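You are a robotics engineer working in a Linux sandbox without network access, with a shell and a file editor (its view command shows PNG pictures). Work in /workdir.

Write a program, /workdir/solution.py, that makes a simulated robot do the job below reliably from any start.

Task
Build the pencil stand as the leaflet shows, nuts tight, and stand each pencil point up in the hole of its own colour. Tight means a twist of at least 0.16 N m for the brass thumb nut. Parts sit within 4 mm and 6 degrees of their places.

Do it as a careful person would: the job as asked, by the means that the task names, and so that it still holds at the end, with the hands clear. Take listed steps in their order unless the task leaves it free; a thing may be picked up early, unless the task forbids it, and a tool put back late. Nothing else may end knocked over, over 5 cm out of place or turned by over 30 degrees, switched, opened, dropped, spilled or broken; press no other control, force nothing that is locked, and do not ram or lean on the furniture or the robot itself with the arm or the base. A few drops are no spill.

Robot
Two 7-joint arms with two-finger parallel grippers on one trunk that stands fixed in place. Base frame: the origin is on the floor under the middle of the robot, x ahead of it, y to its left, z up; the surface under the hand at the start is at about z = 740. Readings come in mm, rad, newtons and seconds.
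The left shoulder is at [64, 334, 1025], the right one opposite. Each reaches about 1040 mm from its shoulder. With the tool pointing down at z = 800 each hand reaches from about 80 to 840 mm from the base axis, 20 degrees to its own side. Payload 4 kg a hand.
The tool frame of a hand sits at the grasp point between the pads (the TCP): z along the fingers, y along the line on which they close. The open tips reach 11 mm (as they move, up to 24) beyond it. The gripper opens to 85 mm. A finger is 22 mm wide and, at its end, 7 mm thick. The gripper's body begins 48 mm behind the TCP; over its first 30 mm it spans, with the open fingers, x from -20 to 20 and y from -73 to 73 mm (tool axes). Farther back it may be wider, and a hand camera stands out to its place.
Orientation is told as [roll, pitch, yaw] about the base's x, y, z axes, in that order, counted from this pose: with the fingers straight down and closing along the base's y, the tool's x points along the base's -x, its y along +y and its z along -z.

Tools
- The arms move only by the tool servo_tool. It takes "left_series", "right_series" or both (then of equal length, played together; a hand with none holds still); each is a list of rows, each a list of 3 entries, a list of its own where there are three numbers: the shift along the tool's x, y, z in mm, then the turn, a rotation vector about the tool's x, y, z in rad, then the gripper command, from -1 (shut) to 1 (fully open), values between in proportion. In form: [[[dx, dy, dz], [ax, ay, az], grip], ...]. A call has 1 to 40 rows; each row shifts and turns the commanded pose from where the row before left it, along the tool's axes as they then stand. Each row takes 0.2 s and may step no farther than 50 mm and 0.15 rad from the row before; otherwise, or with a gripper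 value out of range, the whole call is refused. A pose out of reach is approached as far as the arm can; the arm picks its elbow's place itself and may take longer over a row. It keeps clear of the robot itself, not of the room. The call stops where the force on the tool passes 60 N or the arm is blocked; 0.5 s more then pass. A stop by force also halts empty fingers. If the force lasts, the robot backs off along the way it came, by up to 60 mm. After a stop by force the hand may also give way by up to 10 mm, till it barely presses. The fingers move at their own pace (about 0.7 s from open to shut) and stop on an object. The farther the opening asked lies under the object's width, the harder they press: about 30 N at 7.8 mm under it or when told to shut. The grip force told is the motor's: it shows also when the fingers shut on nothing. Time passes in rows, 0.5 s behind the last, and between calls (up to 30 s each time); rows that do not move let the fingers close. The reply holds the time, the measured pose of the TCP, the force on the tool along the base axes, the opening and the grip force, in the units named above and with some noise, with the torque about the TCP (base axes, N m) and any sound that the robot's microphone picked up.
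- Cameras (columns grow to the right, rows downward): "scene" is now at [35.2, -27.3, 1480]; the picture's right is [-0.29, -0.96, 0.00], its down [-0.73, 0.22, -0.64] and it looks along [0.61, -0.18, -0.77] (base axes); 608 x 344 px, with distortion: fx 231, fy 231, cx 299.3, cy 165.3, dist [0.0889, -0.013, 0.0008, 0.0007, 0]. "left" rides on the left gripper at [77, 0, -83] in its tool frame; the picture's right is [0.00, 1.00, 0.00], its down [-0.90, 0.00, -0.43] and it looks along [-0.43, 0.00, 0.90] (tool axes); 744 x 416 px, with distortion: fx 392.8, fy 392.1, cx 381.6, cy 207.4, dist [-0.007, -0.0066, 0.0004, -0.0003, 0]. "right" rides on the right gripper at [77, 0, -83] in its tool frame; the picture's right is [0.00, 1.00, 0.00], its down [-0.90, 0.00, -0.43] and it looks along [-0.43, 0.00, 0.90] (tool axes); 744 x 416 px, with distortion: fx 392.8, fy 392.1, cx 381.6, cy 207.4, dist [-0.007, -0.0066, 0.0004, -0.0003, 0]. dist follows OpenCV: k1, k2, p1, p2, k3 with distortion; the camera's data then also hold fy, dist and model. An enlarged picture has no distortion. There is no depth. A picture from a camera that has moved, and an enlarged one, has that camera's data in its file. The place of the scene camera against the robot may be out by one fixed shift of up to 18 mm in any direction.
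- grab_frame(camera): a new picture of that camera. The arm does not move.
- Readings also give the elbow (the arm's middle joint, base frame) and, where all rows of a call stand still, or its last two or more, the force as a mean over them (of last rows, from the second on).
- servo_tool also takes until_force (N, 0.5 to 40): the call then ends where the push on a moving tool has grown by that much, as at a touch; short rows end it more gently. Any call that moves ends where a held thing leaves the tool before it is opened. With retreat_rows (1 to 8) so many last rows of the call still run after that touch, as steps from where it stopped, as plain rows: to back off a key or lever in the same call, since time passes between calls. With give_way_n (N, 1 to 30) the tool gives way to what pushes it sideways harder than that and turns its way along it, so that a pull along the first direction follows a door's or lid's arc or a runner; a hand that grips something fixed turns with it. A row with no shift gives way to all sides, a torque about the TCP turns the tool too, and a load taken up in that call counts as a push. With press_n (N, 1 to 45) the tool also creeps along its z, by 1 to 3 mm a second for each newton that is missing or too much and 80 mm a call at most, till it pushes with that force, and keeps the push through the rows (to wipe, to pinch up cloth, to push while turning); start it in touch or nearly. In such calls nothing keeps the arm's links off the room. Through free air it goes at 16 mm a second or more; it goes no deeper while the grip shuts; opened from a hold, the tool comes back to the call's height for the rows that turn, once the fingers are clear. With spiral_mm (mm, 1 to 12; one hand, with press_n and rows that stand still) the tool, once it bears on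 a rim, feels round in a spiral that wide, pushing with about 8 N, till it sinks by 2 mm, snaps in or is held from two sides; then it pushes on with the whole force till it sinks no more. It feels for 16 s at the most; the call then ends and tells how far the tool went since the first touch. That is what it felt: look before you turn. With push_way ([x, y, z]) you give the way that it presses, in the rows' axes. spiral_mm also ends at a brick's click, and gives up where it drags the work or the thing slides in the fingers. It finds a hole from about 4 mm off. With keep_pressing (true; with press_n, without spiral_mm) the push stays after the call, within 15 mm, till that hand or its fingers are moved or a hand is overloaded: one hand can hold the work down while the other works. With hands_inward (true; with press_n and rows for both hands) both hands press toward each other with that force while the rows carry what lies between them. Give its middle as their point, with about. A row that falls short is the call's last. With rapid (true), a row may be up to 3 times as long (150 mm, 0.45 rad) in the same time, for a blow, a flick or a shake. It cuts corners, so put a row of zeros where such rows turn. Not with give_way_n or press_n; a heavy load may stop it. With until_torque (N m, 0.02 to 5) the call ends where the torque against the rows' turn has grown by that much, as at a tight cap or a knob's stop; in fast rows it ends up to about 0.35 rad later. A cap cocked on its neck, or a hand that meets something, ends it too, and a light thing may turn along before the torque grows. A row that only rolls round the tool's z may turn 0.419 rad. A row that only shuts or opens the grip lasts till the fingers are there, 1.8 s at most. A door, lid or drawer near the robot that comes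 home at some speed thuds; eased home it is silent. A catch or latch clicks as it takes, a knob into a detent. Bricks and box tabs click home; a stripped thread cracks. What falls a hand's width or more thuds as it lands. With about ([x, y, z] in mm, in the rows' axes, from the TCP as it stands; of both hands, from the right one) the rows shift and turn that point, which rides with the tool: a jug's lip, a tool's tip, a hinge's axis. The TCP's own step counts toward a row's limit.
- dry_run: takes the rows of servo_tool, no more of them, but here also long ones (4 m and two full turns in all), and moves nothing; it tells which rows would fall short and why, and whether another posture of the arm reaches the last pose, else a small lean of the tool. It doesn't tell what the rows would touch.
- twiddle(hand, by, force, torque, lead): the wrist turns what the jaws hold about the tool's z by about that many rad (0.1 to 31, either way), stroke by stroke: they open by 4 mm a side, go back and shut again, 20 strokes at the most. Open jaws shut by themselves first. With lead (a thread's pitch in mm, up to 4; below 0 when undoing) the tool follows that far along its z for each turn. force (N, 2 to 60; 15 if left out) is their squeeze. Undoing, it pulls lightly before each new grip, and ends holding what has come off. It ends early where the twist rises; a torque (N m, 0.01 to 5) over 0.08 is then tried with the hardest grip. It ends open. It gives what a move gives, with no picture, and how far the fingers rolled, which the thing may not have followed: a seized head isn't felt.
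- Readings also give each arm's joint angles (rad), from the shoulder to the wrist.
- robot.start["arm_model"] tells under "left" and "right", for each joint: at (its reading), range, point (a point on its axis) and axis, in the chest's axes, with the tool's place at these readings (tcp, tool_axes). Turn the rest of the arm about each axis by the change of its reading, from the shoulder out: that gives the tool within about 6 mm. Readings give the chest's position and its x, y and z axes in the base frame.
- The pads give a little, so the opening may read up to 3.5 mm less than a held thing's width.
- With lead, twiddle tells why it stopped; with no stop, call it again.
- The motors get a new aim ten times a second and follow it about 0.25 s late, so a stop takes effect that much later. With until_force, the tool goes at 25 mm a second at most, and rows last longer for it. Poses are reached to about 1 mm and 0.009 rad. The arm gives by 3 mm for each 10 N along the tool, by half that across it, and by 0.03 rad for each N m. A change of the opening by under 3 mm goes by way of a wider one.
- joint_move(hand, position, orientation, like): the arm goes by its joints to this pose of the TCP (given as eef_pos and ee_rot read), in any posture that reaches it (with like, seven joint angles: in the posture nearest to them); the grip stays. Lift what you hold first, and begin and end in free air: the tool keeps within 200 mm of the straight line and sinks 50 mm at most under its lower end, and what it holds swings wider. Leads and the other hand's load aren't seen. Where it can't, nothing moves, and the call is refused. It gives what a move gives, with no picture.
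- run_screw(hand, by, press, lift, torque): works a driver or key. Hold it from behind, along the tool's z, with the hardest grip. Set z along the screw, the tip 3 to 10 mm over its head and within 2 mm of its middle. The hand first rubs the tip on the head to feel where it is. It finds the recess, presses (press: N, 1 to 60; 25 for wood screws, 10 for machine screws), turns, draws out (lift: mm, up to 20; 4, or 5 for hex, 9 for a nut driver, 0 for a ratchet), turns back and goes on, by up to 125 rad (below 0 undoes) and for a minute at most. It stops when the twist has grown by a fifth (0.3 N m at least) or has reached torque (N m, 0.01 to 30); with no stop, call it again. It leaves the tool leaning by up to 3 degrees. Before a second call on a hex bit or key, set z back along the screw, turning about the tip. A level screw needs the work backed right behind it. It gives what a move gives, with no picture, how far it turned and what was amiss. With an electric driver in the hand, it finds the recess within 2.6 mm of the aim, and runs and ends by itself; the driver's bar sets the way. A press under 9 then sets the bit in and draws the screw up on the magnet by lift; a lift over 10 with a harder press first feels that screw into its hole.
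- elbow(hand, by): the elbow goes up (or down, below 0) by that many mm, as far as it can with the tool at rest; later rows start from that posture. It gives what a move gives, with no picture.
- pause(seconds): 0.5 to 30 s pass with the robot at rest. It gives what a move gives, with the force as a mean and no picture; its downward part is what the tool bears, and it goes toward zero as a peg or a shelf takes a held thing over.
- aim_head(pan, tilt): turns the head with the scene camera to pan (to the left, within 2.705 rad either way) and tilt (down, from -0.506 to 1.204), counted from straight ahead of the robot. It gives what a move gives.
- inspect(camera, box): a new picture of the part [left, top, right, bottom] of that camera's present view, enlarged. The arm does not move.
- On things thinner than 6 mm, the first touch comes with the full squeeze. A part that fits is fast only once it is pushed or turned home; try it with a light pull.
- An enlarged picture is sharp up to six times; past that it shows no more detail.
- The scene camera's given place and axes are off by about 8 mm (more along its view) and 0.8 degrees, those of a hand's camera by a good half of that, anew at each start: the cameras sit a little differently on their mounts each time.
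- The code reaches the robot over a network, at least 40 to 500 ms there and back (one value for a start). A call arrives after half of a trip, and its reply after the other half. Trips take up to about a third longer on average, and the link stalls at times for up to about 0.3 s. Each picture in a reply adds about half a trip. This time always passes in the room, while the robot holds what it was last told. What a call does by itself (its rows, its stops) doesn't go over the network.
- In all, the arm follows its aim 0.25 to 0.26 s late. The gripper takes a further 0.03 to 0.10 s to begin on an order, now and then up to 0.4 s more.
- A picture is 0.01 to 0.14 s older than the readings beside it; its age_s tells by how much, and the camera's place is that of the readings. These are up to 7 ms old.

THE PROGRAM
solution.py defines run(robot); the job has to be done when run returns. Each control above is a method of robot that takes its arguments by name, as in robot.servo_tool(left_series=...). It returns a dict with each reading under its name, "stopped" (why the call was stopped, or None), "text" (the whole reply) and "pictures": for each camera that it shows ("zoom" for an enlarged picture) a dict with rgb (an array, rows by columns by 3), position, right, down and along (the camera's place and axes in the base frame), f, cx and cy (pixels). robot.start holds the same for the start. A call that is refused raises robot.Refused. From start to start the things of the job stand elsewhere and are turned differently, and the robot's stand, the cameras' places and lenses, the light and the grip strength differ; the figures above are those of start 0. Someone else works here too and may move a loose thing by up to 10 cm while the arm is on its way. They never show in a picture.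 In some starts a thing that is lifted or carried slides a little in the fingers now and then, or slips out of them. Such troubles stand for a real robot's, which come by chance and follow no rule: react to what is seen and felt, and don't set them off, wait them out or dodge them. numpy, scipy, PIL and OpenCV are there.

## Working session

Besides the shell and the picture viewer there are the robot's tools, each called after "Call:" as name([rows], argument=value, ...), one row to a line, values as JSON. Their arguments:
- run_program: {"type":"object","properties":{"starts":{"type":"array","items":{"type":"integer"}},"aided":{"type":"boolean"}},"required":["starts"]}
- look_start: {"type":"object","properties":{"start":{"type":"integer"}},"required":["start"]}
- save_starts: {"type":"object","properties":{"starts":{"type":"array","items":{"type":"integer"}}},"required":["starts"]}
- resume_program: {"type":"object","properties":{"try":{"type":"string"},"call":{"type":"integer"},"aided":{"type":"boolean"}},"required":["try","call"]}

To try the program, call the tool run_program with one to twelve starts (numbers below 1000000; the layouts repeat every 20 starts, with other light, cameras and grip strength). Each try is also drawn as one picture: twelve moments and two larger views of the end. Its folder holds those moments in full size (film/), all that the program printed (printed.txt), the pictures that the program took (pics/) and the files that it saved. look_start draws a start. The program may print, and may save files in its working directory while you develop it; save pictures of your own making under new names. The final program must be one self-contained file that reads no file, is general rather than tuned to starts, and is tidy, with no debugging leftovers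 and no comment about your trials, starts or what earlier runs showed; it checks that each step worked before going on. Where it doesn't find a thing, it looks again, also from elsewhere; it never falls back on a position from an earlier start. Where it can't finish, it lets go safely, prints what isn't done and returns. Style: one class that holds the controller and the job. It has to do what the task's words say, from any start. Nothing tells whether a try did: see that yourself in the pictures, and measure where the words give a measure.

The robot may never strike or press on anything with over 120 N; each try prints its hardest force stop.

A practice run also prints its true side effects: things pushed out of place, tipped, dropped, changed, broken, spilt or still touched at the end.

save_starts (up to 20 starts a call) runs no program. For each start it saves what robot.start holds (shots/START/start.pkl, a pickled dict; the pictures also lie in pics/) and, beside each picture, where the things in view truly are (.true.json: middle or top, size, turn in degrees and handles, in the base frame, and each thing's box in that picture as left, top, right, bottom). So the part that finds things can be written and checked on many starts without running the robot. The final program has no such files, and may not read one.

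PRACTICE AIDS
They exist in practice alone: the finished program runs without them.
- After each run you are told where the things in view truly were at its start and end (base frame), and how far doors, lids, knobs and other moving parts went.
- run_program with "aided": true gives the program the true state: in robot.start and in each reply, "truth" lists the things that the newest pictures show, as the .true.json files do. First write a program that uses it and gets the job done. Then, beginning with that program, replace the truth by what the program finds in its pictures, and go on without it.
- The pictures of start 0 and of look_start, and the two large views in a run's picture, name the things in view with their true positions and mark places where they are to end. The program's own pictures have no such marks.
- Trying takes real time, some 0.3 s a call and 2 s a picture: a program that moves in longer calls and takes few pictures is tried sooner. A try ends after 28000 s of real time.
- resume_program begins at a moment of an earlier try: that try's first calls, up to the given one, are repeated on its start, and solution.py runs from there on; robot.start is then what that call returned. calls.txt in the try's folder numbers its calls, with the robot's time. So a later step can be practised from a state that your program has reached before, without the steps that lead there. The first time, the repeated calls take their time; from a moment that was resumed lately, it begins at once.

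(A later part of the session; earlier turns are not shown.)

```bash
cd /workdir; ls; ls dev; wc -l dev/*.py solution.py; cat dev/build.sh
```

```text
__pycache__
dev
pics
runs
shots
solution.py
start0
tmp
base.py
build.sh
ctl0.py
data.py
ed.py
final_tail.py
harness.py
kin.py
lg.py
lib.py
mont.py
p1_geom.py
p2_vision.py
p3_parts.py
p3b_pencils.py
p4_plan.py
p5_job.py
p6_parts.py
p7_pencils.py
p8_top.py
pm.py
survey_run.py
tail_flip.py
tail_full.py
tail_nut.py
tail_parts.py
tail_pen.py
tail_resume.py
tail_survey.py
vis0.py
    63 dev/base.py
    85 dev/ctl0.py
    29 dev/data.py
     9 dev/ed.py
     4 dev/final_tail.py
    41 dev/harness.py
    44 dev/kin.py
    15 dev/lg.py
     4 dev/lib.py
    14 dev/mont.py
   132 dev/p1_geom.py
   227 dev/p2_vision.py
   294 dev/p3_parts.py
   155 dev/p3b_pencils.py
    74 dev/p4_plan.py
   401 dev/p5_job.py
   285 dev/p6_parts.py
   181 dev/p7_pencils.py
    76 dev/p8_top.py
    10 dev/pm.py
    27 dev/survey_run.py
    37 dev/tail_flip.py
    16 dev/tail_full.py
    46 dev/tail_nut.py
    15 dev/tail_parts.py
    44 dev/tail_pen.py
    33 dev/tail_resume.py
    17 dev/tail_survey.py
    55 dev/vis0.py
  1882 solution.py
  4315 total
#!/bin/bash
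# build.sh [tail]  -> solution.py (with a tail: dev harness included)
cd /workdir
if [ -z "$1" ]; then cat $(ls dev/p[1-9]*_*.py | LC_ALL=C sort) dev/final_tail.py > solution.py; else cat $(ls dev/p[1-9]*_*.py | LC_ALL=C sort) dev/harness.py dev/tail_$1.py > solution.py; fi
python3 -m pyflakes solution.py 2>/dev/null || python3 -m py_compile solution.py
```

```bash
cd /workdir; cat dev/p5_job.py
```

```text
class PencilStand:
    """Drives the two arms and builds the stand. A step that goes wrong raises RuntimeError."""

    def __init__(self, robot):
        self.robot, self.now = robot, robot.start
        model = robot.start["arm_model"]
        self.shoulder = {h: np.r_[model[h]["point"][0][:2], model[h]["point"][1][2]] + robot.start["chest position"]
                         for h in HANDS}
        self.lens = {h: robot.start["pictures"][h] for h in HANDS}
        self.gap = dict.fromkeys(HANDS, 85.0)
        self.held = dict.fromkeys(HANDS)
        self.cameras = {h: plain_camera() for h in HANDS}
        self.aim = {h: self.pose(h) for h in HANDS}
        self.base = np.array([600, -100, BASE_TOP, 0])
        self.built = [part_at("base", self.base[:3] - 13 * UP)]
        self.built += [part_at("stud", foot + 33 * UP) for foot in studs_of(self.base)]
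        self.loose, self.ghosts, self.missed = [], [], []
        self.doubted = self.offset = np.zeros(3)
        self.board = self.tray = self.leaflet = self.felt = self.not_bare = np.zeros((0, 3))

    # Moving

    def pose(self, hand):
        R = Rotation.from_euler("xyz", self.now[hand + "_ee_rot"]).as_matrix() @ np.diag([-1.0, 1.0, -1.0])
        return self.now[hand + "_eef_pos"] + self.cameras[hand].bias, R

    def load(self, hand):
        """What the hand holds, in the base frame."""
        return carried(self.held[hand], *self.pose(hand))

    def steps(self, hand, waypoints, stride=48.0):
        """Poses one row apart through the waypoints, rolling the way that the last joint allows."""
        p0, R0 = self.aim[hand]
        roll = roll_of(self.shoulder[hand], p0, R0)
        if abs(roll) > rad(150):
            roll = math.copysign(roll, self.now[hand + "_joint angles"][6] * (1 if hand == "left" else -1))
        path = []
        for p1, R1 in waypoints:
            tilt = swing(R0[:, 2], R1[:, 2])
            change = roll_of(self.shoulder[hand], p1, R1) - roll
            twist = change + wrap(turn_of((turn(tilt) @ R0).T @ R1)[2] - change)
            n = math.ceil(max(norm(tilt) / 0.14, norm(p1 - p0) / stride, 1))
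            spare = max(abs(twist) - math.sqrt((0.145 * n) ** 2 - norm(tilt) ** 2), 0) * np.sign(twist)
            count = math.ceil(abs(spare) / 0.41)
            path += [(p0, R0 @ turn([0, 0, spare * (k + 1) / count])) for k in range(count)]
            path += [(p0 + (p1 - p0) * s, turn(tilt * s) @ R0 @ turn([0, 0, spare + (twist - spare) * s]))
                     for s in np.r_[1:n + 1, n] / n]
            p0, R0, roll = p1, R1, roll + change
        return path[:-1]

    def play(self, paths, **options):
        """Runs the hands along their paths; returns why they stopped early, or None."""
        count, stop = max(map(len, paths.values())), None
        for first in range(0, count, 40):
            poses = {hand: [self.aim[hand]] + [path[min(k, len(path) - 1)] for k in range(first, min(first + 40, count))]
                     for hand, path in paths.items()}
            self.now = self.robot.servo_tool(**options, **{hand + "_series": [
                [(R.T @ (q - p)).round(3).tolist(), turn_of(R.T @ Q).round(6).tolist(), self.gap[hand] / 42.5 - 1]
                for (p, R), (q, Q) in zip(rows, rows[1:])] for hand, rows in poses.items()})
            self.aim.update({hand: rows[-1] for hand, rows in poses.items()})
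            stop = self.now["stopped"] or next((key for key in self.now if "out of reach" in key), None)
            if stop:
                break
        for hand in paths:
            (p, R), (q, Q) = self.aim[hand], self.pose(hand)
            off = turn_of(Q @ R.T)
            log("      miss", q - p, off * 1000)
            if stop or "press_n" in options or norm(q - p) > 4 or norm(off) > 0.02:
                self.aim[hand] = q, Q
            else:
                self.aim[hand] = p + (q - p) * (0.8 if count > 6 else 0.4), turn(0.3 * off) @ R
        for hand, held in self.held.items():
            if held and (self.now[hand + "_grip_width"] < 0.8 * WIDTH[held.kind] - 3.5
                         or f"({hand} hand): the held thing left" in (stop or "")):
                self.held[hand] = None
                self.grip(hand, WIDTH[held.kind] + 8)
                raise RuntimeError(f"the {held.kind} slipped out of the {hand} hand")
        return stop

    def move(self, hand, *waypoints, stride=48.0):
        stop = self.play({hand: self.steps(hand, waypoints, stride)})
        if stop:
            raise RuntimeError(f"the {hand} hand was stopped: {stop}")

    def shift(self, hand, by, stride=25.0):
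        p, R = self.aim[hand]
        self.move(hand, (p + by, R), stride=stride)

    def feel(self, hand, by, force, stride=5.0):
        """Shifts the hand until it touches something; tells whether it did."""
        p, R = self.aim[hand]
        return bool(self.play({hand: self.steps(hand, [(p + by, R)], stride)}, until_force=force))

    def settle(self, hand, p, R, tip=(0, 0, 0)):
        """Moves to the pose, again if the point tip of the tool's frame has missed its place."""
        for _ in range(3):
            self.move(hand, (p, R), stride=25.0)
            q, Q = self.pose(hand)
            if norm(p + R @ tip - q - Q @ tip) < 1.3:
                break

    def grip(self, hand, gap):
        self.gap[hand] = gap
        self.play({hand: [self.aim[hand]]})
        return self.now[hand + "_grip_width"]

    def withdraw(self, hand, gap, back=30.0):
        """Opens the fingers to gap and draws them back."""
        self.held[hand] = None
        self.grip(hand, gap)
        self.shift(hand, -back * self.aim[hand][1][:, 2], min(back / 2, 40))

    def obstacles(self, but=None):
        return np.vstack([self.leaflet, self.felt] + [surface(part) for part in self.loose + self.built if part is not but])

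    def ground(self):
        return np.vstack([self.board, self.tray])

    def room(self, hand, p, R, points):
        """The least distance of the hand at this pose, and of its load, from the points and the table."""
        held = self.held[hand]
        gap = WIDTH[held.kind] if held else self.gap[hand]
        low = min(lowest(p, R, gap), underside(carried(held, p, R)) if held else 1e3)
        return min(clearance(points, p, R, gap, held), low - TABLE, 20 + 5 * leeway(self.shoulder[hand], p, R))

    def route(self, hand, p, R, vias=()):
        """A path to the pose, no higher than it needs to be to keep clear of everything."""
        other = HANDS[hand == "left"]
        points = np.vstack([self.obstacles(), self.ground()[::3], hand_points(*self.pose(other), self.gap[other])])
        p0, R0 = self.aim[hand]
        enough = min(18, self.room(hand, p0, R0, points), self.room(hand, p, R, points)) - 1

        def raised(q, Q, z):
            q = np.r_[q[:2], z]
            while leeway(self.shoulder[hand], q, Q) < 2 and wrist_distance(self.shoulder[hand], q, Q) > 450:
                q[:2] += 4 * unit((self.shoulder[hand] - q + WRIST * Q[:, 2])[:2])
            return q, Q

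        inward = (p0 + p) / 2 + 130 * unit(self.shoulder[hand] - (p0 + p) / 2)
        best = -math.inf, None
        for rise in (0, 25, 50, 80, 120, 170, 230):
            z = min(max(p0[2], p[2]) + rise, 1150)
            for via in ([], *vias, [inward]):
                way = [raised(p0, R0, z)] * bool(z > p0[2] + 1) + [raised(q, R, z) for q in via]
                way += [raised(p, R, z)] * bool(z > p[2] + 1) + [(p, R)]
                least = 18
                for pose in self.steps(hand, way, 20.0):
                    least = min(least, self.room(hand, *pose, points))
                    if least <= best[0]:
                        break
                if least >= enough:
                    return self.steps(hand, way)
                best = max(best, (least, way), key=itemgetter(0))
        if best[0] < min(2, enough):
            raise RuntimeError(f"no free way for the {hand} hand")
        return self.steps(hand, best[1])

    def travel(self, vias=(), **poses):
        stop = self.play({hand: self.route(hand, *pose, vias) for hand, pose in poses.items()})
        if stop:
            self.missed += poses.values()
            raise RuntimeError(f"a hand was stopped on its way: {stop}")

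    def reaches(self, hand, p, R, margin):
        """Whether the pose is within easy reach, and not near one that a hand has failed to get to."""
        return reach(self.shoulder[hand], p, R) > margin and all(norm(p - q) > 60 or norm(R - Q) > 0.5 for q, Q in self.missed)

    def swing_to(self, hand, p, R, joints):
        """Lifts the hand high, and takes it by its joints to the pose, in a posture near these angles."""
        p0, R0 = self.aim[hand]
        back = p0 - 50 * R0[:, 2]
        high = np.r_[back[:2], max(back[2], 1100)]
        angles = Rotation.from_matrix(R @ np.diag([-1.0, 1.0, -1.0])).as_euler("xyz")
        for way in ([back, high], [high + 60 * unit((p - high) * [1, 1, 0])], [high + 50 * UP]):
            self.play({hand: self.steps(hand, [(q, R0) for q in way])})
            with suppress(self.robot.Refused):
                self.now = self.robot.joint_move(hand=hand, position=p.tolist(), orientation=angles.tolist(), like=joints)
                self.aim[hand] = self.pose(hand)
                return
        raise RuntimeError(f"the {hand} arm found no way into another posture")

    def flipped(self, hand):
        """Whether the arm leans backward or its wrist is bent up."""
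        joints = self.now[hand + "_joint angles"]
        return joints[1] < 0 or joints[5] < 0

    def park(self, hand):
        """Takes the hand aside, with its elbow up and its wrist bent down."""
        side = 1 if hand == "left" else -1
        p, R = np.array([500, side * 550, 1060.0]), tool_axes(rad(-side * 10), rad(5))
        if not self.flipped(hand):
            with suppress(RuntimeError):
                return self.travel(**{hand: (p, R)})
        self.swing_to(hand, p, R, [-0.4, 0.45, 0, 1.3, 0, 1.3, 0])

    # Looking

    def viewpoint(self, hand, target, heading, slant, distance, spins, past=np.zeros((0, 3))):
        """A free pose whose camera sees the target along about this heading and slant, past these points if it can."""
        options, shoulder = [], self.shoulder[hand]
        for h, s, d, spin in product(range(-90, 91, 15), (0, -10, 10), (0, 60, 130), spins):
            R = tool_axes(heading + rad(h), rad(slant + s + 19.5)) @ turn(SIGHTLINE * rad(spin))
            p = target - R @ (CAMERA_AT + (distance + d) * SIGHTLINE)
            if self.reaches(hand, p, R, 10):
                cost = abs(h) + 2 * abs(s) + 0.3 * d + 15 * abs(math.sin(rad(spin))) + strain(shoulder, p, R)
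                hidden = np.any(np.linalg.norm(np.cross(past - target, R @ SIGHTLINE), axis=1) < 18)
                options.append((cost + 100 * hidden, p, R))
        points = self.obstacles()
        for _, p, R in sorted(options, key=itemgetter(0)):
            if self.room(hand, p, R, points) > 19:
                return p, R
        raise RuntimeError("no place to look from")

    def look(self, hand, target, radius=1e3):
        """A picture from the hand's camera, enlarged to show radius (mm) around the target."""
        lens = self.lens[hand]
        p, R = self.pose(hand)
        q = (R.T @ (target - p) - CAMERA_AT) @ CAMERA_AXES
        size = np.array(lens["rgb"].shape[1::-1])
        half = size / size[1] * np.clip(lens["f"] * (radius + 10) / max(q[2], 50), 40, size[1] / 2)
        middle = np.clip([lens["cx"], lens["cy"]] + lens["f"] * q[:2] / max(q[2], 50), half, size - half)
        reply = self.robot.inspect(camera=hand, box=[int(x) for x in np.r_[middle - half, middle + half]])
        return make_view(reply["pictures"]["zoom"], self.cameras[hand], norm(q), self.now[hand + "_grip_width"])

    def look_from(self, hand, target, radius, *angles, spins=range(0, 360, 45), **more):
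        """One picture for each (heading from the arm's own, slant, distance)."""
        views = []
        for heading, slant, distance in angles:
            heading = bearing(target - self.shoulder[hand]) + rad(heading)
            self.travel(**{hand: self.viewpoint(hand, target, heading, slant, distance, spins, **more)})
            views.append(self.look(hand, target, radius))
        return views

    def overview(self, swerve):
        """Slanting pictures of the whole work from both hands."""
        views = []
        for x, y, heading, slant in ((430, 130, 100, 25), (560, 130, 75, 32), (660, 130, 15, 20)):
            targets = {"left": np.array([x, y - 70, TABLE]), "right": np.array([x, -y - 70, TABLE])}
            self.travel(**{h: self.viewpoint(h, targets[h], rad(side * heading + swerve), slant, 450, (0, 45, -45))
                           for h, side in zip(HANDS, (-1, 1))})
            views += [self.look(h, targets[h]) for h in HANDS]
        return views

    def calibrate(self):
        """Finds the base, and sets the colours and true places of both hand cameras by it."""
        self.cameras = {h: plain_camera() for h in HANDS}
        self.travel(left=(np.array([480, 200, 1060.0]), tool_axes(rad(-15))),
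                    right=(np.array([500, -430, 1060.0]), tool_axes(0)))
        for swerve in SWERVES:
            views = self.overview(swerve)
            for camera in self.cameras.values():
                camera.gain = TABLE_COLOUR / np.mean([table_colour(v) for v in views if v.camera is camera], 0)
            score, base = max((find_wheel(v, "base", [600, -100, BASE_TOP], (250, 400)) for v in views[1::2]),
                              key=itemgetter(0))
            if score > 0.45:
                break
        else:
            raise RuntimeError("the base is not to be seen")
        self.set_base(base)
        self.leaflet = find_leaflet(views, self.built[0])
        self.park("left")
        close = self.look_from("right", base[:3], 72, (90, 22, 250), (-90, 22, 250), spins=[0])
        outward = bearing(base[:3] - self.shoulder["right"])
        for side in (1, -1):
            beside = base[:3] + 100 * level(outward + side * rad(100))
            self.travel(right=self.viewpoint("right", beside, outward + math.pi, 20, 300, [180]))
            close.append(self.look("right", base[:3], 72))
        base, share = fit_camera(close, base)
        if share < 0.6:
            raise RuntimeError("the base does not show clearly")
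        self.set_base(turned_to_fit(close, base, self.on_base()[1:]))
        self.park("right")
        close = self.look_from("left", base[:3], 72, (45, 30, 320), (-45, 30, 280), spins=[0])
        close += [v for v in views[::2] if in_sight(v, self.built[0])]
        self.cameras["left"].bias += (base - fit_camera(close, base, known=True)[0])[:3]
        self.park("left")
        return views

    def on_base(self):
        """What is built so far, in the base's own frame."""
        return [in_tool(part, self.base[:3], turn(self.base[3] * UP)) for part in self.built]

    def set_base(self, base):
        self.built = [carried(part, base[:3], turn(base[3] * UP)) for part in self.on_base()]
        self.base = base

    def wheel(self):
        """The kind and pose of the stand's topmost wheel."""
        for part in self.built:
            if part.kind == "ring":
                return "ring", np.r_[end_of(part, 1), bearing(part.red)]
        return "base", self.base

    def unhidden(self, view, shift=0.0):
        """The view without the things that stand in front of the stand's wheel."""
        things = [altered(part, at=part.at + shift) for part in self.built if part.kind in ("nut", "cup", "pencil")]
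        things += [self.load("right")] if self.held["right"] else []
        return behind(view, things, self.wheel()[1][2])

    def check_stand(self):
        """Corrects the stand's place by a picture from where the right hand is; tells whether that was enough."""
        kind, wheel = self.wheel()
        view = self.unhidden(self.look("right", wheel[:3], 85))
        seen, share = fit_wheel_edges([view], kind, wheel, (3, 3, 0.01, 0.05), reaches=(3, 2, 1, 0.6))
        log("STAND", share, (seen - wheel) * [1, 1, 1, 57])
        if share < 0.3:
            self.find_stand()
        else:
            self.set_base(self.base + seen - wheel)
        return share >= 0.3

    def find_stand(self):
        """Finds the stand anew, near where it was."""
        kind, wheel = self.wheel()
        seen = wheel
        for radius, half, distance in ((190, 130, 340), (80, 12, 260)):
            views = self.look_from("right", seen[:3], radius, (70, 25, distance), (-70, 25, distance))
            score, seen = max((find_wheel(v, kind, seen[:3], half) for v in views), key=itemgetter(0))
        views = [self.unhidden(view, seen[:3] - wheel[:3]) for view in views]
        seen, share = fit_wheel_edges(views, kind, seen, (3, 3, 0.01, 0.05), reaches=(2, 1, 0.6))
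        log("FOUND STAND", score, share, seen)
        if share < 0.3:
            raise RuntimeError("the stand is not to be seen")
        self.set_base(turned_to_fit(views, seen, self.on_base()[1:]) if kind == "base" else self.base + seen - wheel)

    def take_stock(self, views):
        """Lists the loose parts and the low things that the fingers must not land on."""
        centre, half = np.array([600, -130, 0]), (270, 420)
        listed, self.loose = self.loose, []
        for kind, total in (("ring", 1), ("cup", 1), ("spacer", 3), ("nut", 3)):
            if self.count(kind) < total:
                found = find_parts(views, kind, centre, half, self.built + self.loose + self.ghosts)
                found += [altered(part, score=0.28) for part in listed
                          if part.kind == kind and all(distance_to(other, part.at) > 10 for other in found)]
                self.loose += sorted(found, key=lambda part: -part.score)[:total - self.count(kind)]
        self.tray = find_flat(views, "tray", TABLE + 16, centre - [0, 300, 0], (300, 400))
        self.board = find_flat(views, "board", TABLE + 8, centre, (300, 500))
        table = floor_plan(centre + TABLE * UP, (380, 560), 10.0)
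        self.not_bare = table[tidy(votes_for(views, "table", table)[0], 3, 1) == 0]

    def count(self, kind):
        return sum(part.kind == kind for part in self.built)

    def forget(self, part):
        self.loose = [other for other in self.loose if other is not part]

    def examine(self, part):
        """Finds the loose part's exact pose in three close pictures."""
        kind, others = part.kind, [other for other in self.loose + self.built if other is not part]
        size, top = math.hypot(RADIUS[kind], LENGTH[kind] / 2), surface(part)[:, 2].max() + 6
        points = self.obstacles(but=part)
        views = self.look_from("right", part.at, size + 20, (65, 40, 240), (0, 30, 240), (-65, 40, 240),
                               past=points[points[:, 2] > top])
        views = [behind(view, others, top) for view in views]
        guesses = sorted(find_parts(views, kind, part.at, size + 20, others), key=lambda other: norm(other.at - part.at))
        found, share = max((fit_part(views, guess, 3, 0.1, (3, 2, 1, 0.6)) for guess in guesses[:1] + [part]),
                           key=lambda fit: fit[1] + 0.1 * (fit[0].axis @ (guesses or [part])[0].axis > 0))
        if abs(found.axis[2]) > math.cos(rad(1.5 if kind == "ring" else 4)):
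            found, share = fit_part(views, altered(found, axis=UP * np.sign(found.axis[2])), 2, 1e-4, (1, 0.6))
        if share < 0.4 or (not guesses if kind == "ring" else max(filled(view, found) for view in views) < 0.6):
            log("REFUTED", found, share, guesses, [filled(view, found) for view in views])
            self.forget(part)
            self.ghosts.append(part)
            raise RuntimeError(f"the {kind} is not where it was")
        found = collar_down(views, found) if kind == "nut" else found
        log("EXAMINED", found, share, underside(found), [filled(view, found) for view in views])
        sink = min(underside(found) - self.floor() - np.array([0, 8]), key=abs)
        vars(part).update(vars(found), at=found.at - sink * UP * (abs(sink) < 3))

    def floor(self):
        return self.base[2] - LENGTH["base"]

    def scan(self, centre, distance, swerve):
        """Two pictures of a patch of the table, from its left and from its right, at the same brightness."""
        views, heading = [], np.clip(90 + (520 - centre[0]) / 4, 60, 130)
        for side in (1, -1):
            self.travel(right=self.viewpoint("right", centre - [15, 0, 0], rad(side * heading + swerve), 22, distance, [side * heading]))
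            if self.gap["right"] < 85:
                self.grip("right", 85.0)
            views.append(self.look("right", centre))
            views[-1].image *= np.clip(TABLE_COLOUR.mean() / (table_colour(views[-1]) * views[-1].camera.gain).mean(), 0.75, 1.3)
        return views

    def patches(self, near, swerve):
        """The middles and pictures of patch after patch of the table, from near outward."""
        centres = [np.array([x, y, TABLE]) for x in (350, 550, 720) for y in (-610, -400, -180, 40, 250)]
        for centre in sorted(centres, key=lambda centre: norm(centre - near)):
            try:
                yield centre, self.scan(centre, 440, swerve)
            except RuntimeError:
                self.park("right")

    def search(self, kind, near, swerve):
        """Looks the table over for a part of this kind, and lists it."""
        for centre, views in self.patches(near, swerve):
            for part in find_parts(views, kind, centre, 200, self.loose + self.built)[:2]:
                self.loose.append(part)
                with suppress(RuntimeError):
                    return self.examine(part)
                self.forget(part)
```

```bash
cd /workdir; cat dev/p6_parts.py
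```

```text
    # Handling parts

    def placing(self, held, goals, points, margin=0.0):
        """The easiest free pose of the right hand that sets what it holds on one of the goals."""
        shoulder, gap = self.shoulder["right"], WIDTH[held.kind] + 8
        options = [(strain(shoulder, p, R) + goal.cost, p, R, goal) for goal in goals for p, R in poses_for(held, goal)
                   if R[2, 2] < -0.4 and (goal.drop == 0 or held.kind != "nut" or R[2, 2] < -0.999)]
        for _, p, R, goal in sorted(options, key=itemgetter(0)):
            if (all(self.reaches("right", q, R, 5 + margin) for q in (p, p + (goal.drop + 15) * UP))
                    and lowest(p, R, gap) > TABLE - 2 + margin and clearance(points, p, R, gap) > 0.5):
                return p, R, goal
        return None

    def gripping(self, part, goals):
        """The easiest grip on the part that also lets the hand set it on one of the goals."""
        shoulder, things = self.shoulder["right"], self.obstacles(but=part)
        options = sorted(((cost + strain(shoulder, p, R) / 2, p, R, top) for cost, p, R, top in grips_on(part)
                          if lowest(p, R, WIDTH[part.kind]) > self.floor() + 0.5 and self.reaches("right", p, R, 7)),
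                         key=itemgetter(0))
        hopeless = set()
        for spare, room in ((12, 6), (7, 1.5)):
            gap = WIDTH[part.kind] + spare
            for _, p, R, top in options:
                held = in_tool(top, p, R)
                key = tuple(np.round(np.r_[held.at, 50 * held.axis, 50 * getattr(held, "red", UP)]))
                if key in hopeless or clearance(self.ground(), p, R, gap) < 1.2 or any(
                        clearance(things, p - back * R[:, 2], R, gap) < room for back in (0, 15, 35)):
                    continue
                if self.placing(held, goals, things, 3):
                    return p, R, gap, top
                hopeless.add(key)
        return None

    def rests_for(self, part):
        """Ways to set the part down in a free place: upright; lying, ready to be stood up; upside down."""
        things = self.obstacles(but=part)
        points = np.vstack([things, self.ground(), self.not_bare])
        grid = floor_plan(np.array([490, -240, TABLE]), (140, 320), 20.0).reshape(-1, 3)
        free = cKDTree(points[:, :2]).query(grid[:, :2])[0] - (75 if part.kind == "pencil" else RADIUS[part.kind])
        far = np.linalg.norm((grid - self.shoulder["right"])[:, :2], axis=1)
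        cost = 8 * np.maximum(70 - free, 0) + np.abs(far - 520) + 0.2 * np.linalg.norm(grid - part.at, axis=1)
        spot = grid[cost.argmin()]
        if part.kind == "ring":
            return [[part_at("ring", spot + 4 * UP, red=level(rad(a)), drop=0, cost=0) for a in range(0, 360, 30)]]
        if part.kind == "pencil":
            return [[part_at("pencil", spot + (10 + 88 * rise) * UP, level(rad(a)) + rise * UP, drop=0, cost=100 * rise)
                     for a in range(0, 360, 30) for rise in (0, 0.55)]]

        def handy(spot, heading):
            poses = [(spot + 12 * UP - 25 * R[:, 2], R) for R in (tool_axes(heading, rad(55)), tool_axes(heading, rad(-35)))]
            return all(self.reaches("right", p, R, 15) and clearance(things, p, R, WIDTH[part.kind] + 12) > 8 for p, R in poses)

        options = ((spot, [a for a in np.radians(range(0, 360, 20)) if handy(spot, a)]) for spot in grid[cost.argsort()[:60]])
        spot, headings = next(filter(itemgetter(1), options), (spot, np.radians(range(0, 360, 45))))
        return [[standing_on(part.kind, spot, drop=0, cost=0)],
                [part_at(part.kind, spot + (RADIUS[part.kind] + 1) * UP, -level(a), drop=0, cost=0) for a in headings],
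                [part_at(part.kind, spot + LENGTH[part.kind] / 2 * UP, -UP, drop=0, cost=50)]]

    def pick(self, part, p, R, gap, top):
        """Takes the part with the right hand and lifts it."""
        self.gap["right"] = gap
        self.travel(right=(p - 35 * R[:, 2], R))
        view = self.look("right", part.at, math.hypot(RADIUS[part.kind], LENGTH[part.kind] / 2) + 10)
        view = keyed(view, part.colour) if part.kind == "pencil" else view
        seen, share = fit_part([view], top, (2, 2, 0.01), 1e-4, (2, 1, 0.6))
        log("SEEN", seen, share, seen.at - part.at, *([colour_gap(lacquer_of([view], seen), part.lacquer, 0.15), fit_ends([view], altered(seen, lacquer=lacquer_of([view], seen)), 20)] if part.kind == "pencil" else []))
        if part.kind == "pencil":
            seen.at -= part.axis * ((seen.at - part.at) @ part.axis)
        if share < 0.25 or norm(seen.at - part.at) > 3:
            if norm(part.at - self.doubted) > 2:
                self.doubted = part.at
                raise RuntimeError(f"the {part.kind} has moved")
            seen = top
        p = p + (seen.at - part.at) / 2
        self.settle("right", p - 25 * R[:, 2], R)
        if self.feel("right", p - self.aim["right"][0], 6) and norm(p - self.pose("right")[0]) > (4.8 if part.kind == "pencil" else 2.5):
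            q, R = self.pose("right")
            self.felt = np.vstack([self.felt] + [q + R @ [x, side * (gap / 2 + 4), fingertip(gap)] for x in (-6, 6) for side in (-1, 1)])
            self.withdraw("right", gap)
            raise RuntimeError(f"a finger touched something beside the {part.kind}")
        if not -4 < self.grip("right", 0) - WIDTH[part.kind] < 2:
            self.withdraw("right", gap)
            raise RuntimeError(f"the fingers did not close on the {part.kind}")
        held = in_tool(altered(seen, at=(seen.at + part.at) / 2), *self.pose("right"))
        held.at[1] = math.copysign(44, held.at[1]) if part.kind == "ring" else 0
        self.held["right"] = held
        self.forget(part)
        self.shift("right", 25 * UP)
        log("HELD", held)

    def set_down(self, goals):
        way = self.placing(self.held["right"], goals, self.obstacles())
        if not way:
            self.felt = np.vstack([self.felt, surface(goals[0])])
            raise RuntimeError(f"the {goals[0].kind} cannot be set down there in this grip")
        p, R, goal = way
        self.travel(right=(p + 40 * UP, R))
        if self.feel("right", -52 * UP, 3, 3.0) and self.load("right").at[2] > goal.at[2] + 11:
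            self.felt = np.vstack([self.felt, surface(goal)])
            self.shift("right", 30 * UP)
            raise RuntimeError(f"something lies where the {goal.kind} was to be set down")
        self.loose.append(goal)
        self.withdraw("right", WIDTH[goal.kind] + 8)
        return goal

    def shoving(self, part):
        """A stroke of the shut fingers that pushes the part toward free room: their pose, and the way that they go."""
        points = np.vstack([self.obstacles(but=part), self.ground()])
        walls, own = points[points[:, 2] > underside(part) + 3], surface(part)
        rolls = part.kind != "nut" and abs(part.axis[2]) < 0.5
        options = []
        for angle in np.radians(range(0, 360, 20)):
            way = level(bearing(part.axis) + angle)
            free = [distance_to(altered(part, at=part.at + s * way), walls).min() for s in (0, 20, 40, 60)]
            if min(free) < min(free[0], 2) - 2:
                continue
            cost = 60 * rolls * abs(math.sin(angle)) - 4 * min(free[-1], 45) + norm(part.at + 60 * way - [520, -200, TABLE])
            touch = end_of(part, -np.sign(way @ part.axis) * (abs(way @ part.axis) > 0.7))
            for heading, lean, height in product(range(0, 360, 30), (0, -20, 20, -40, 40), (3, 11, 19)):
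                R = tool_axes(bearing(way) + rad(heading), rad(lean))
                p = touch - fingertip(0) * R[:, 2]
                p[2] += underside(part) + height - lowest(p, R, 0)
                if underside(part) + height < own[:, 2].max() - 4 and self.reaches("right", p, R, 7):
                    options.append((cost + height + heading % 90 + strain(self.shoulder["right"], p, R), p, R, way))
        for _, p, R, way in sorted(options, key=itemgetter(0)):
            back = next(s for s in range(0, 400, 3) if all(clearance(own, p - s * way + z * UP, R, 0) > 4 for z in (0, 20)))
            stops = [p + (s - back) * way + z * UP for s, z in ((0, 40), (0, 20), (0, 0), (22, 0), (44, 0), (66, 0), (60, 40))]
            if back < 60 and all(clearance(points, q, R, 0) > 2 and self.reaches("right", q, R, 0) for q in stops):
                return p - back * way, R, way
        raise RuntimeError(f"the {part.kind} cannot be gripped or pushed where it is")

    def shove(self, part):
        p, R, way = self.shoving(part)
        self.gap["right"] = 0.0
        self.travel(right=(p + 40 * UP, R))
        self.settle("right", p + 30 * UP, R)
        if not self.feel("right", -30 * UP, 5):
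            self.feel("right", 66 * way, 6, 3.0)
            part.at = part.at + max((self.pose("right")[0] - p) @ way - 6, 0) * way
        self.move("right", (self.aim["right"][0] - 5 * way, R), (self.aim["right"][0] - 6 * way + 40 * UP, R), stride=15.0)

    def set_aside(self, part, make_room=True):
        """Sets the part down in a free place and returns it there. If it is hemmed in, makes room for the fingers."""
        for rests in self.rests_for(part):
            grip = self.gripping(part, rests)
            if grip:
                self.pick(part, *grip)
                return self.set_down(rests)
        neighbours = [other for other in self.loose if other is not part and distance_to(other, part.at) < 100]
        if make_room and neighbours:
            neighbour = min(neighbours, key=lambda other: distance_to(other, part.at + 50 * UP))
            self.examine(neighbour)
            self.set_aside(neighbour, make_room=False)
        else:
            self.shove(part)
        return part

    def clear_base(self):
        """Sets aside the loose parts that lean over the base."""
        def in_the_way(part):
            points = surface(part) - self.base[:3]
            return np.any((np.hypot(*points.T[:2]) < RADIUS["base"] - 3) & (points[:, 2] > 0))

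        for _ in range(5):
            part = next(filter(in_the_way, self.loose), None)
            if part is None:
                return
            self.examine(part)
            self.set_aside(part)
            self.find_stand()

    def fetch(self, kind, goals):
        """Gets a part of this kind into the right hand, in a grip that suits one of the goals."""
        parts = [part for part in self.loose if part.kind == kind]
        if not parts:
            raise RuntimeError(f"no {kind} is to be seen")
        part = min(parts, key=lambda part: norm(part.at - self.base[:3]))
        for _ in range(6):
            self.examine(part)
            grip = self.gripping(part, goals)
            if grip:
                return self.pick(part, *grip)
            part = self.set_aside(part)
        raise RuntimeError(f"the {kind} cannot be brought upright")

    def seats(self, kind, k):
        """Where the k-th part of this kind belongs, and through what drop it gets there."""
        centre, foot = self.base[:3], studs_of(self.base)[k % 3]
        if kind == "ring":
            near = unit(self.shoulder["right"] - centre)
            reds = [level(self.base[3] + rad(a)) for a in (0, 120, 240)]
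            return [part_at(kind, centre + 54 * UP, red=red, drop=16, cost=-30 * red @ near) for red in reds]
        at, drop = {"spacer": (foot, 66), "nut": (foot + 58 * UP, 8), "cup": (centre, 58)}[kind]
        return [standing_on(kind, at, drop=drop, cost=0)]

    def seating(self, kind, k):
        """The pose of the right hand that seats its load; with a nut it is rolled back, ready to turn."""
        held = self.held["right"]
        way = self.placing(held, self.seats(kind, k), self.obstacles())
        if not way:
            raise RuntimeError(f"the {kind} cannot be seated in this grip")
        p, R, goal = way
        if kind == "nut":
            R = R @ turn([0, 0, -1.2 - roll_of(self.shoulder["right"], p, R)])
        return goal.at - R @ held.at, R, goal

    def hover(self, kind, k, nudge=(0, 0)):
        """Brings the load just over its seat, checking from there where the stand is; returns the seat."""
        for _ in range(3):
            p, R, goal = self.seating(kind, k)
            self.travel(right=(p + (goal.drop + 12) * UP, R))
            if kind == "ring" or self.check_stand():
                p, R, goal = self.seating(kind, k)
                self.settle("right", p + np.r_[nudge, goal.drop + 4.5], R, end_of(self.held["right"], -1))
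                log("ABOVE", self.load("right").at - goal.at)
                return goal
        raise RuntimeError("the stand does not show clearly")

    def insert(self, kind, k):
        """Lowers the load onto its seat, feeling round for the way wherever it catches, and lets go."""
        goal = self.hover(kind, k)

        def left():
            return self.load("right").at[2] - goal.at[2]

        for width in (0, 2, 2, 4, 2, 4):
            if width:
                down = self.aim["right"][1].T @ -UP
                self.play({"right": [self.aim["right"]]}, press_n=8, spiral_mm=width, push_way=down.round(4).tolist())
            touched = self.feel("right", -(left() + 8) * UP, 6, 2.0)
            log("TOUCH", self.load("right").at - goal.at)
            if not touched or left() < -3.5:
                break
            if left() < (10 if kind != "ring" else 5.2 if width else 3):
                self.built.append(goal)
                return self.withdraw("right", WIDTH[kind] + 8)
        self.shift("right", (goal.drop + 12 - left()) * UP)
        raise RuntimeError(f"the {kind} did not go home")

    def start_thread(self, k):
        """Turns the nut onto the tip of its stud until it holds against a light pull; returns its seat."""
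        for nudge in ((0, 0), (0, 0), (1.5, 0), (-1.5, 0), (0, 1.5), (0, -1.5), (0, 0), (-1.2, 1.2), (1.2, -1.2)):
            goal = self.hover("nut", k, nudge)
            self.feel("right", -11 * UP, 4, 1.5)
            log("TOUCH", self.load("right").at - goal.at)
            if self.load("right").at[2] < goal.at[2] + 3:
                self.shift("right", 20 * UP)
                raise RuntimeError("the nut's collar did not meet the stud")
            p, R = self.aim["right"]
            self.play({"right": [(p, R @ turn([0, 0, 0.4 * n])) for n in range(7)]}, press_n=5)
            log("ROLLED", self.load("right").at - goal.at)
            if all(self.feel("right", 4 * UP, 3, 0.8) for _ in range(2)):
                return goal
            self.move("right", (self.aim["right"][0], R), (p + 12 * UP, R))
        raise RuntimeError("the nut did not take its thread")

    def tighten(self, goal):
        """Runs the started nut down its stud until the twist is reached."""
        nut, rolled = self.held["right"], 0.0
        self.held["right"], self.gap["right"] = None, WIDTH["nut"] + 11
        for _ in range(5):
            self.now = self.robot.twiddle(hand="right", by=31, force=15, torque=NUT_TORQUE, lead=NUT_PITCH)
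            self.aim["right"] = self.pose("right")
            rolled += self.now["fingers rolled"]
            high = carried(nut, *self.pose("right")).at[2] - goal.at[2] - max(5.5 - NUT_PITCH * rolled / (2 * math.pi), 0.5)
            log("TWIDDLE", rolled, high)
            if "torque asked for" in (self.now["stopped"] or "") and rolled > 25:
                self.built.append(goal)
                return self.shift("right", 30 * UP, 15)
            if abs(high) > 1.5 or self.now["stopped"]:
                self.grip("right", self.gap["right"])
                self.feel("right", -high * UP, 5, 2.0)
        self.shift("right", 30 * UP, 15)
        raise RuntimeError("the nut did not get tight")

    def fit(self, kind, k):
        """Fetches the k-th part of this kind and fits it to the stand."""
        if not self.count("ring"):
            self.clear_base()
        self.fetch(kind, self.seats(kind, k))
        if kind == "nut":
            self.tighten(self.start_thread(k))
        else:
            self.insert(kind, k)
        self.check_stand()
```

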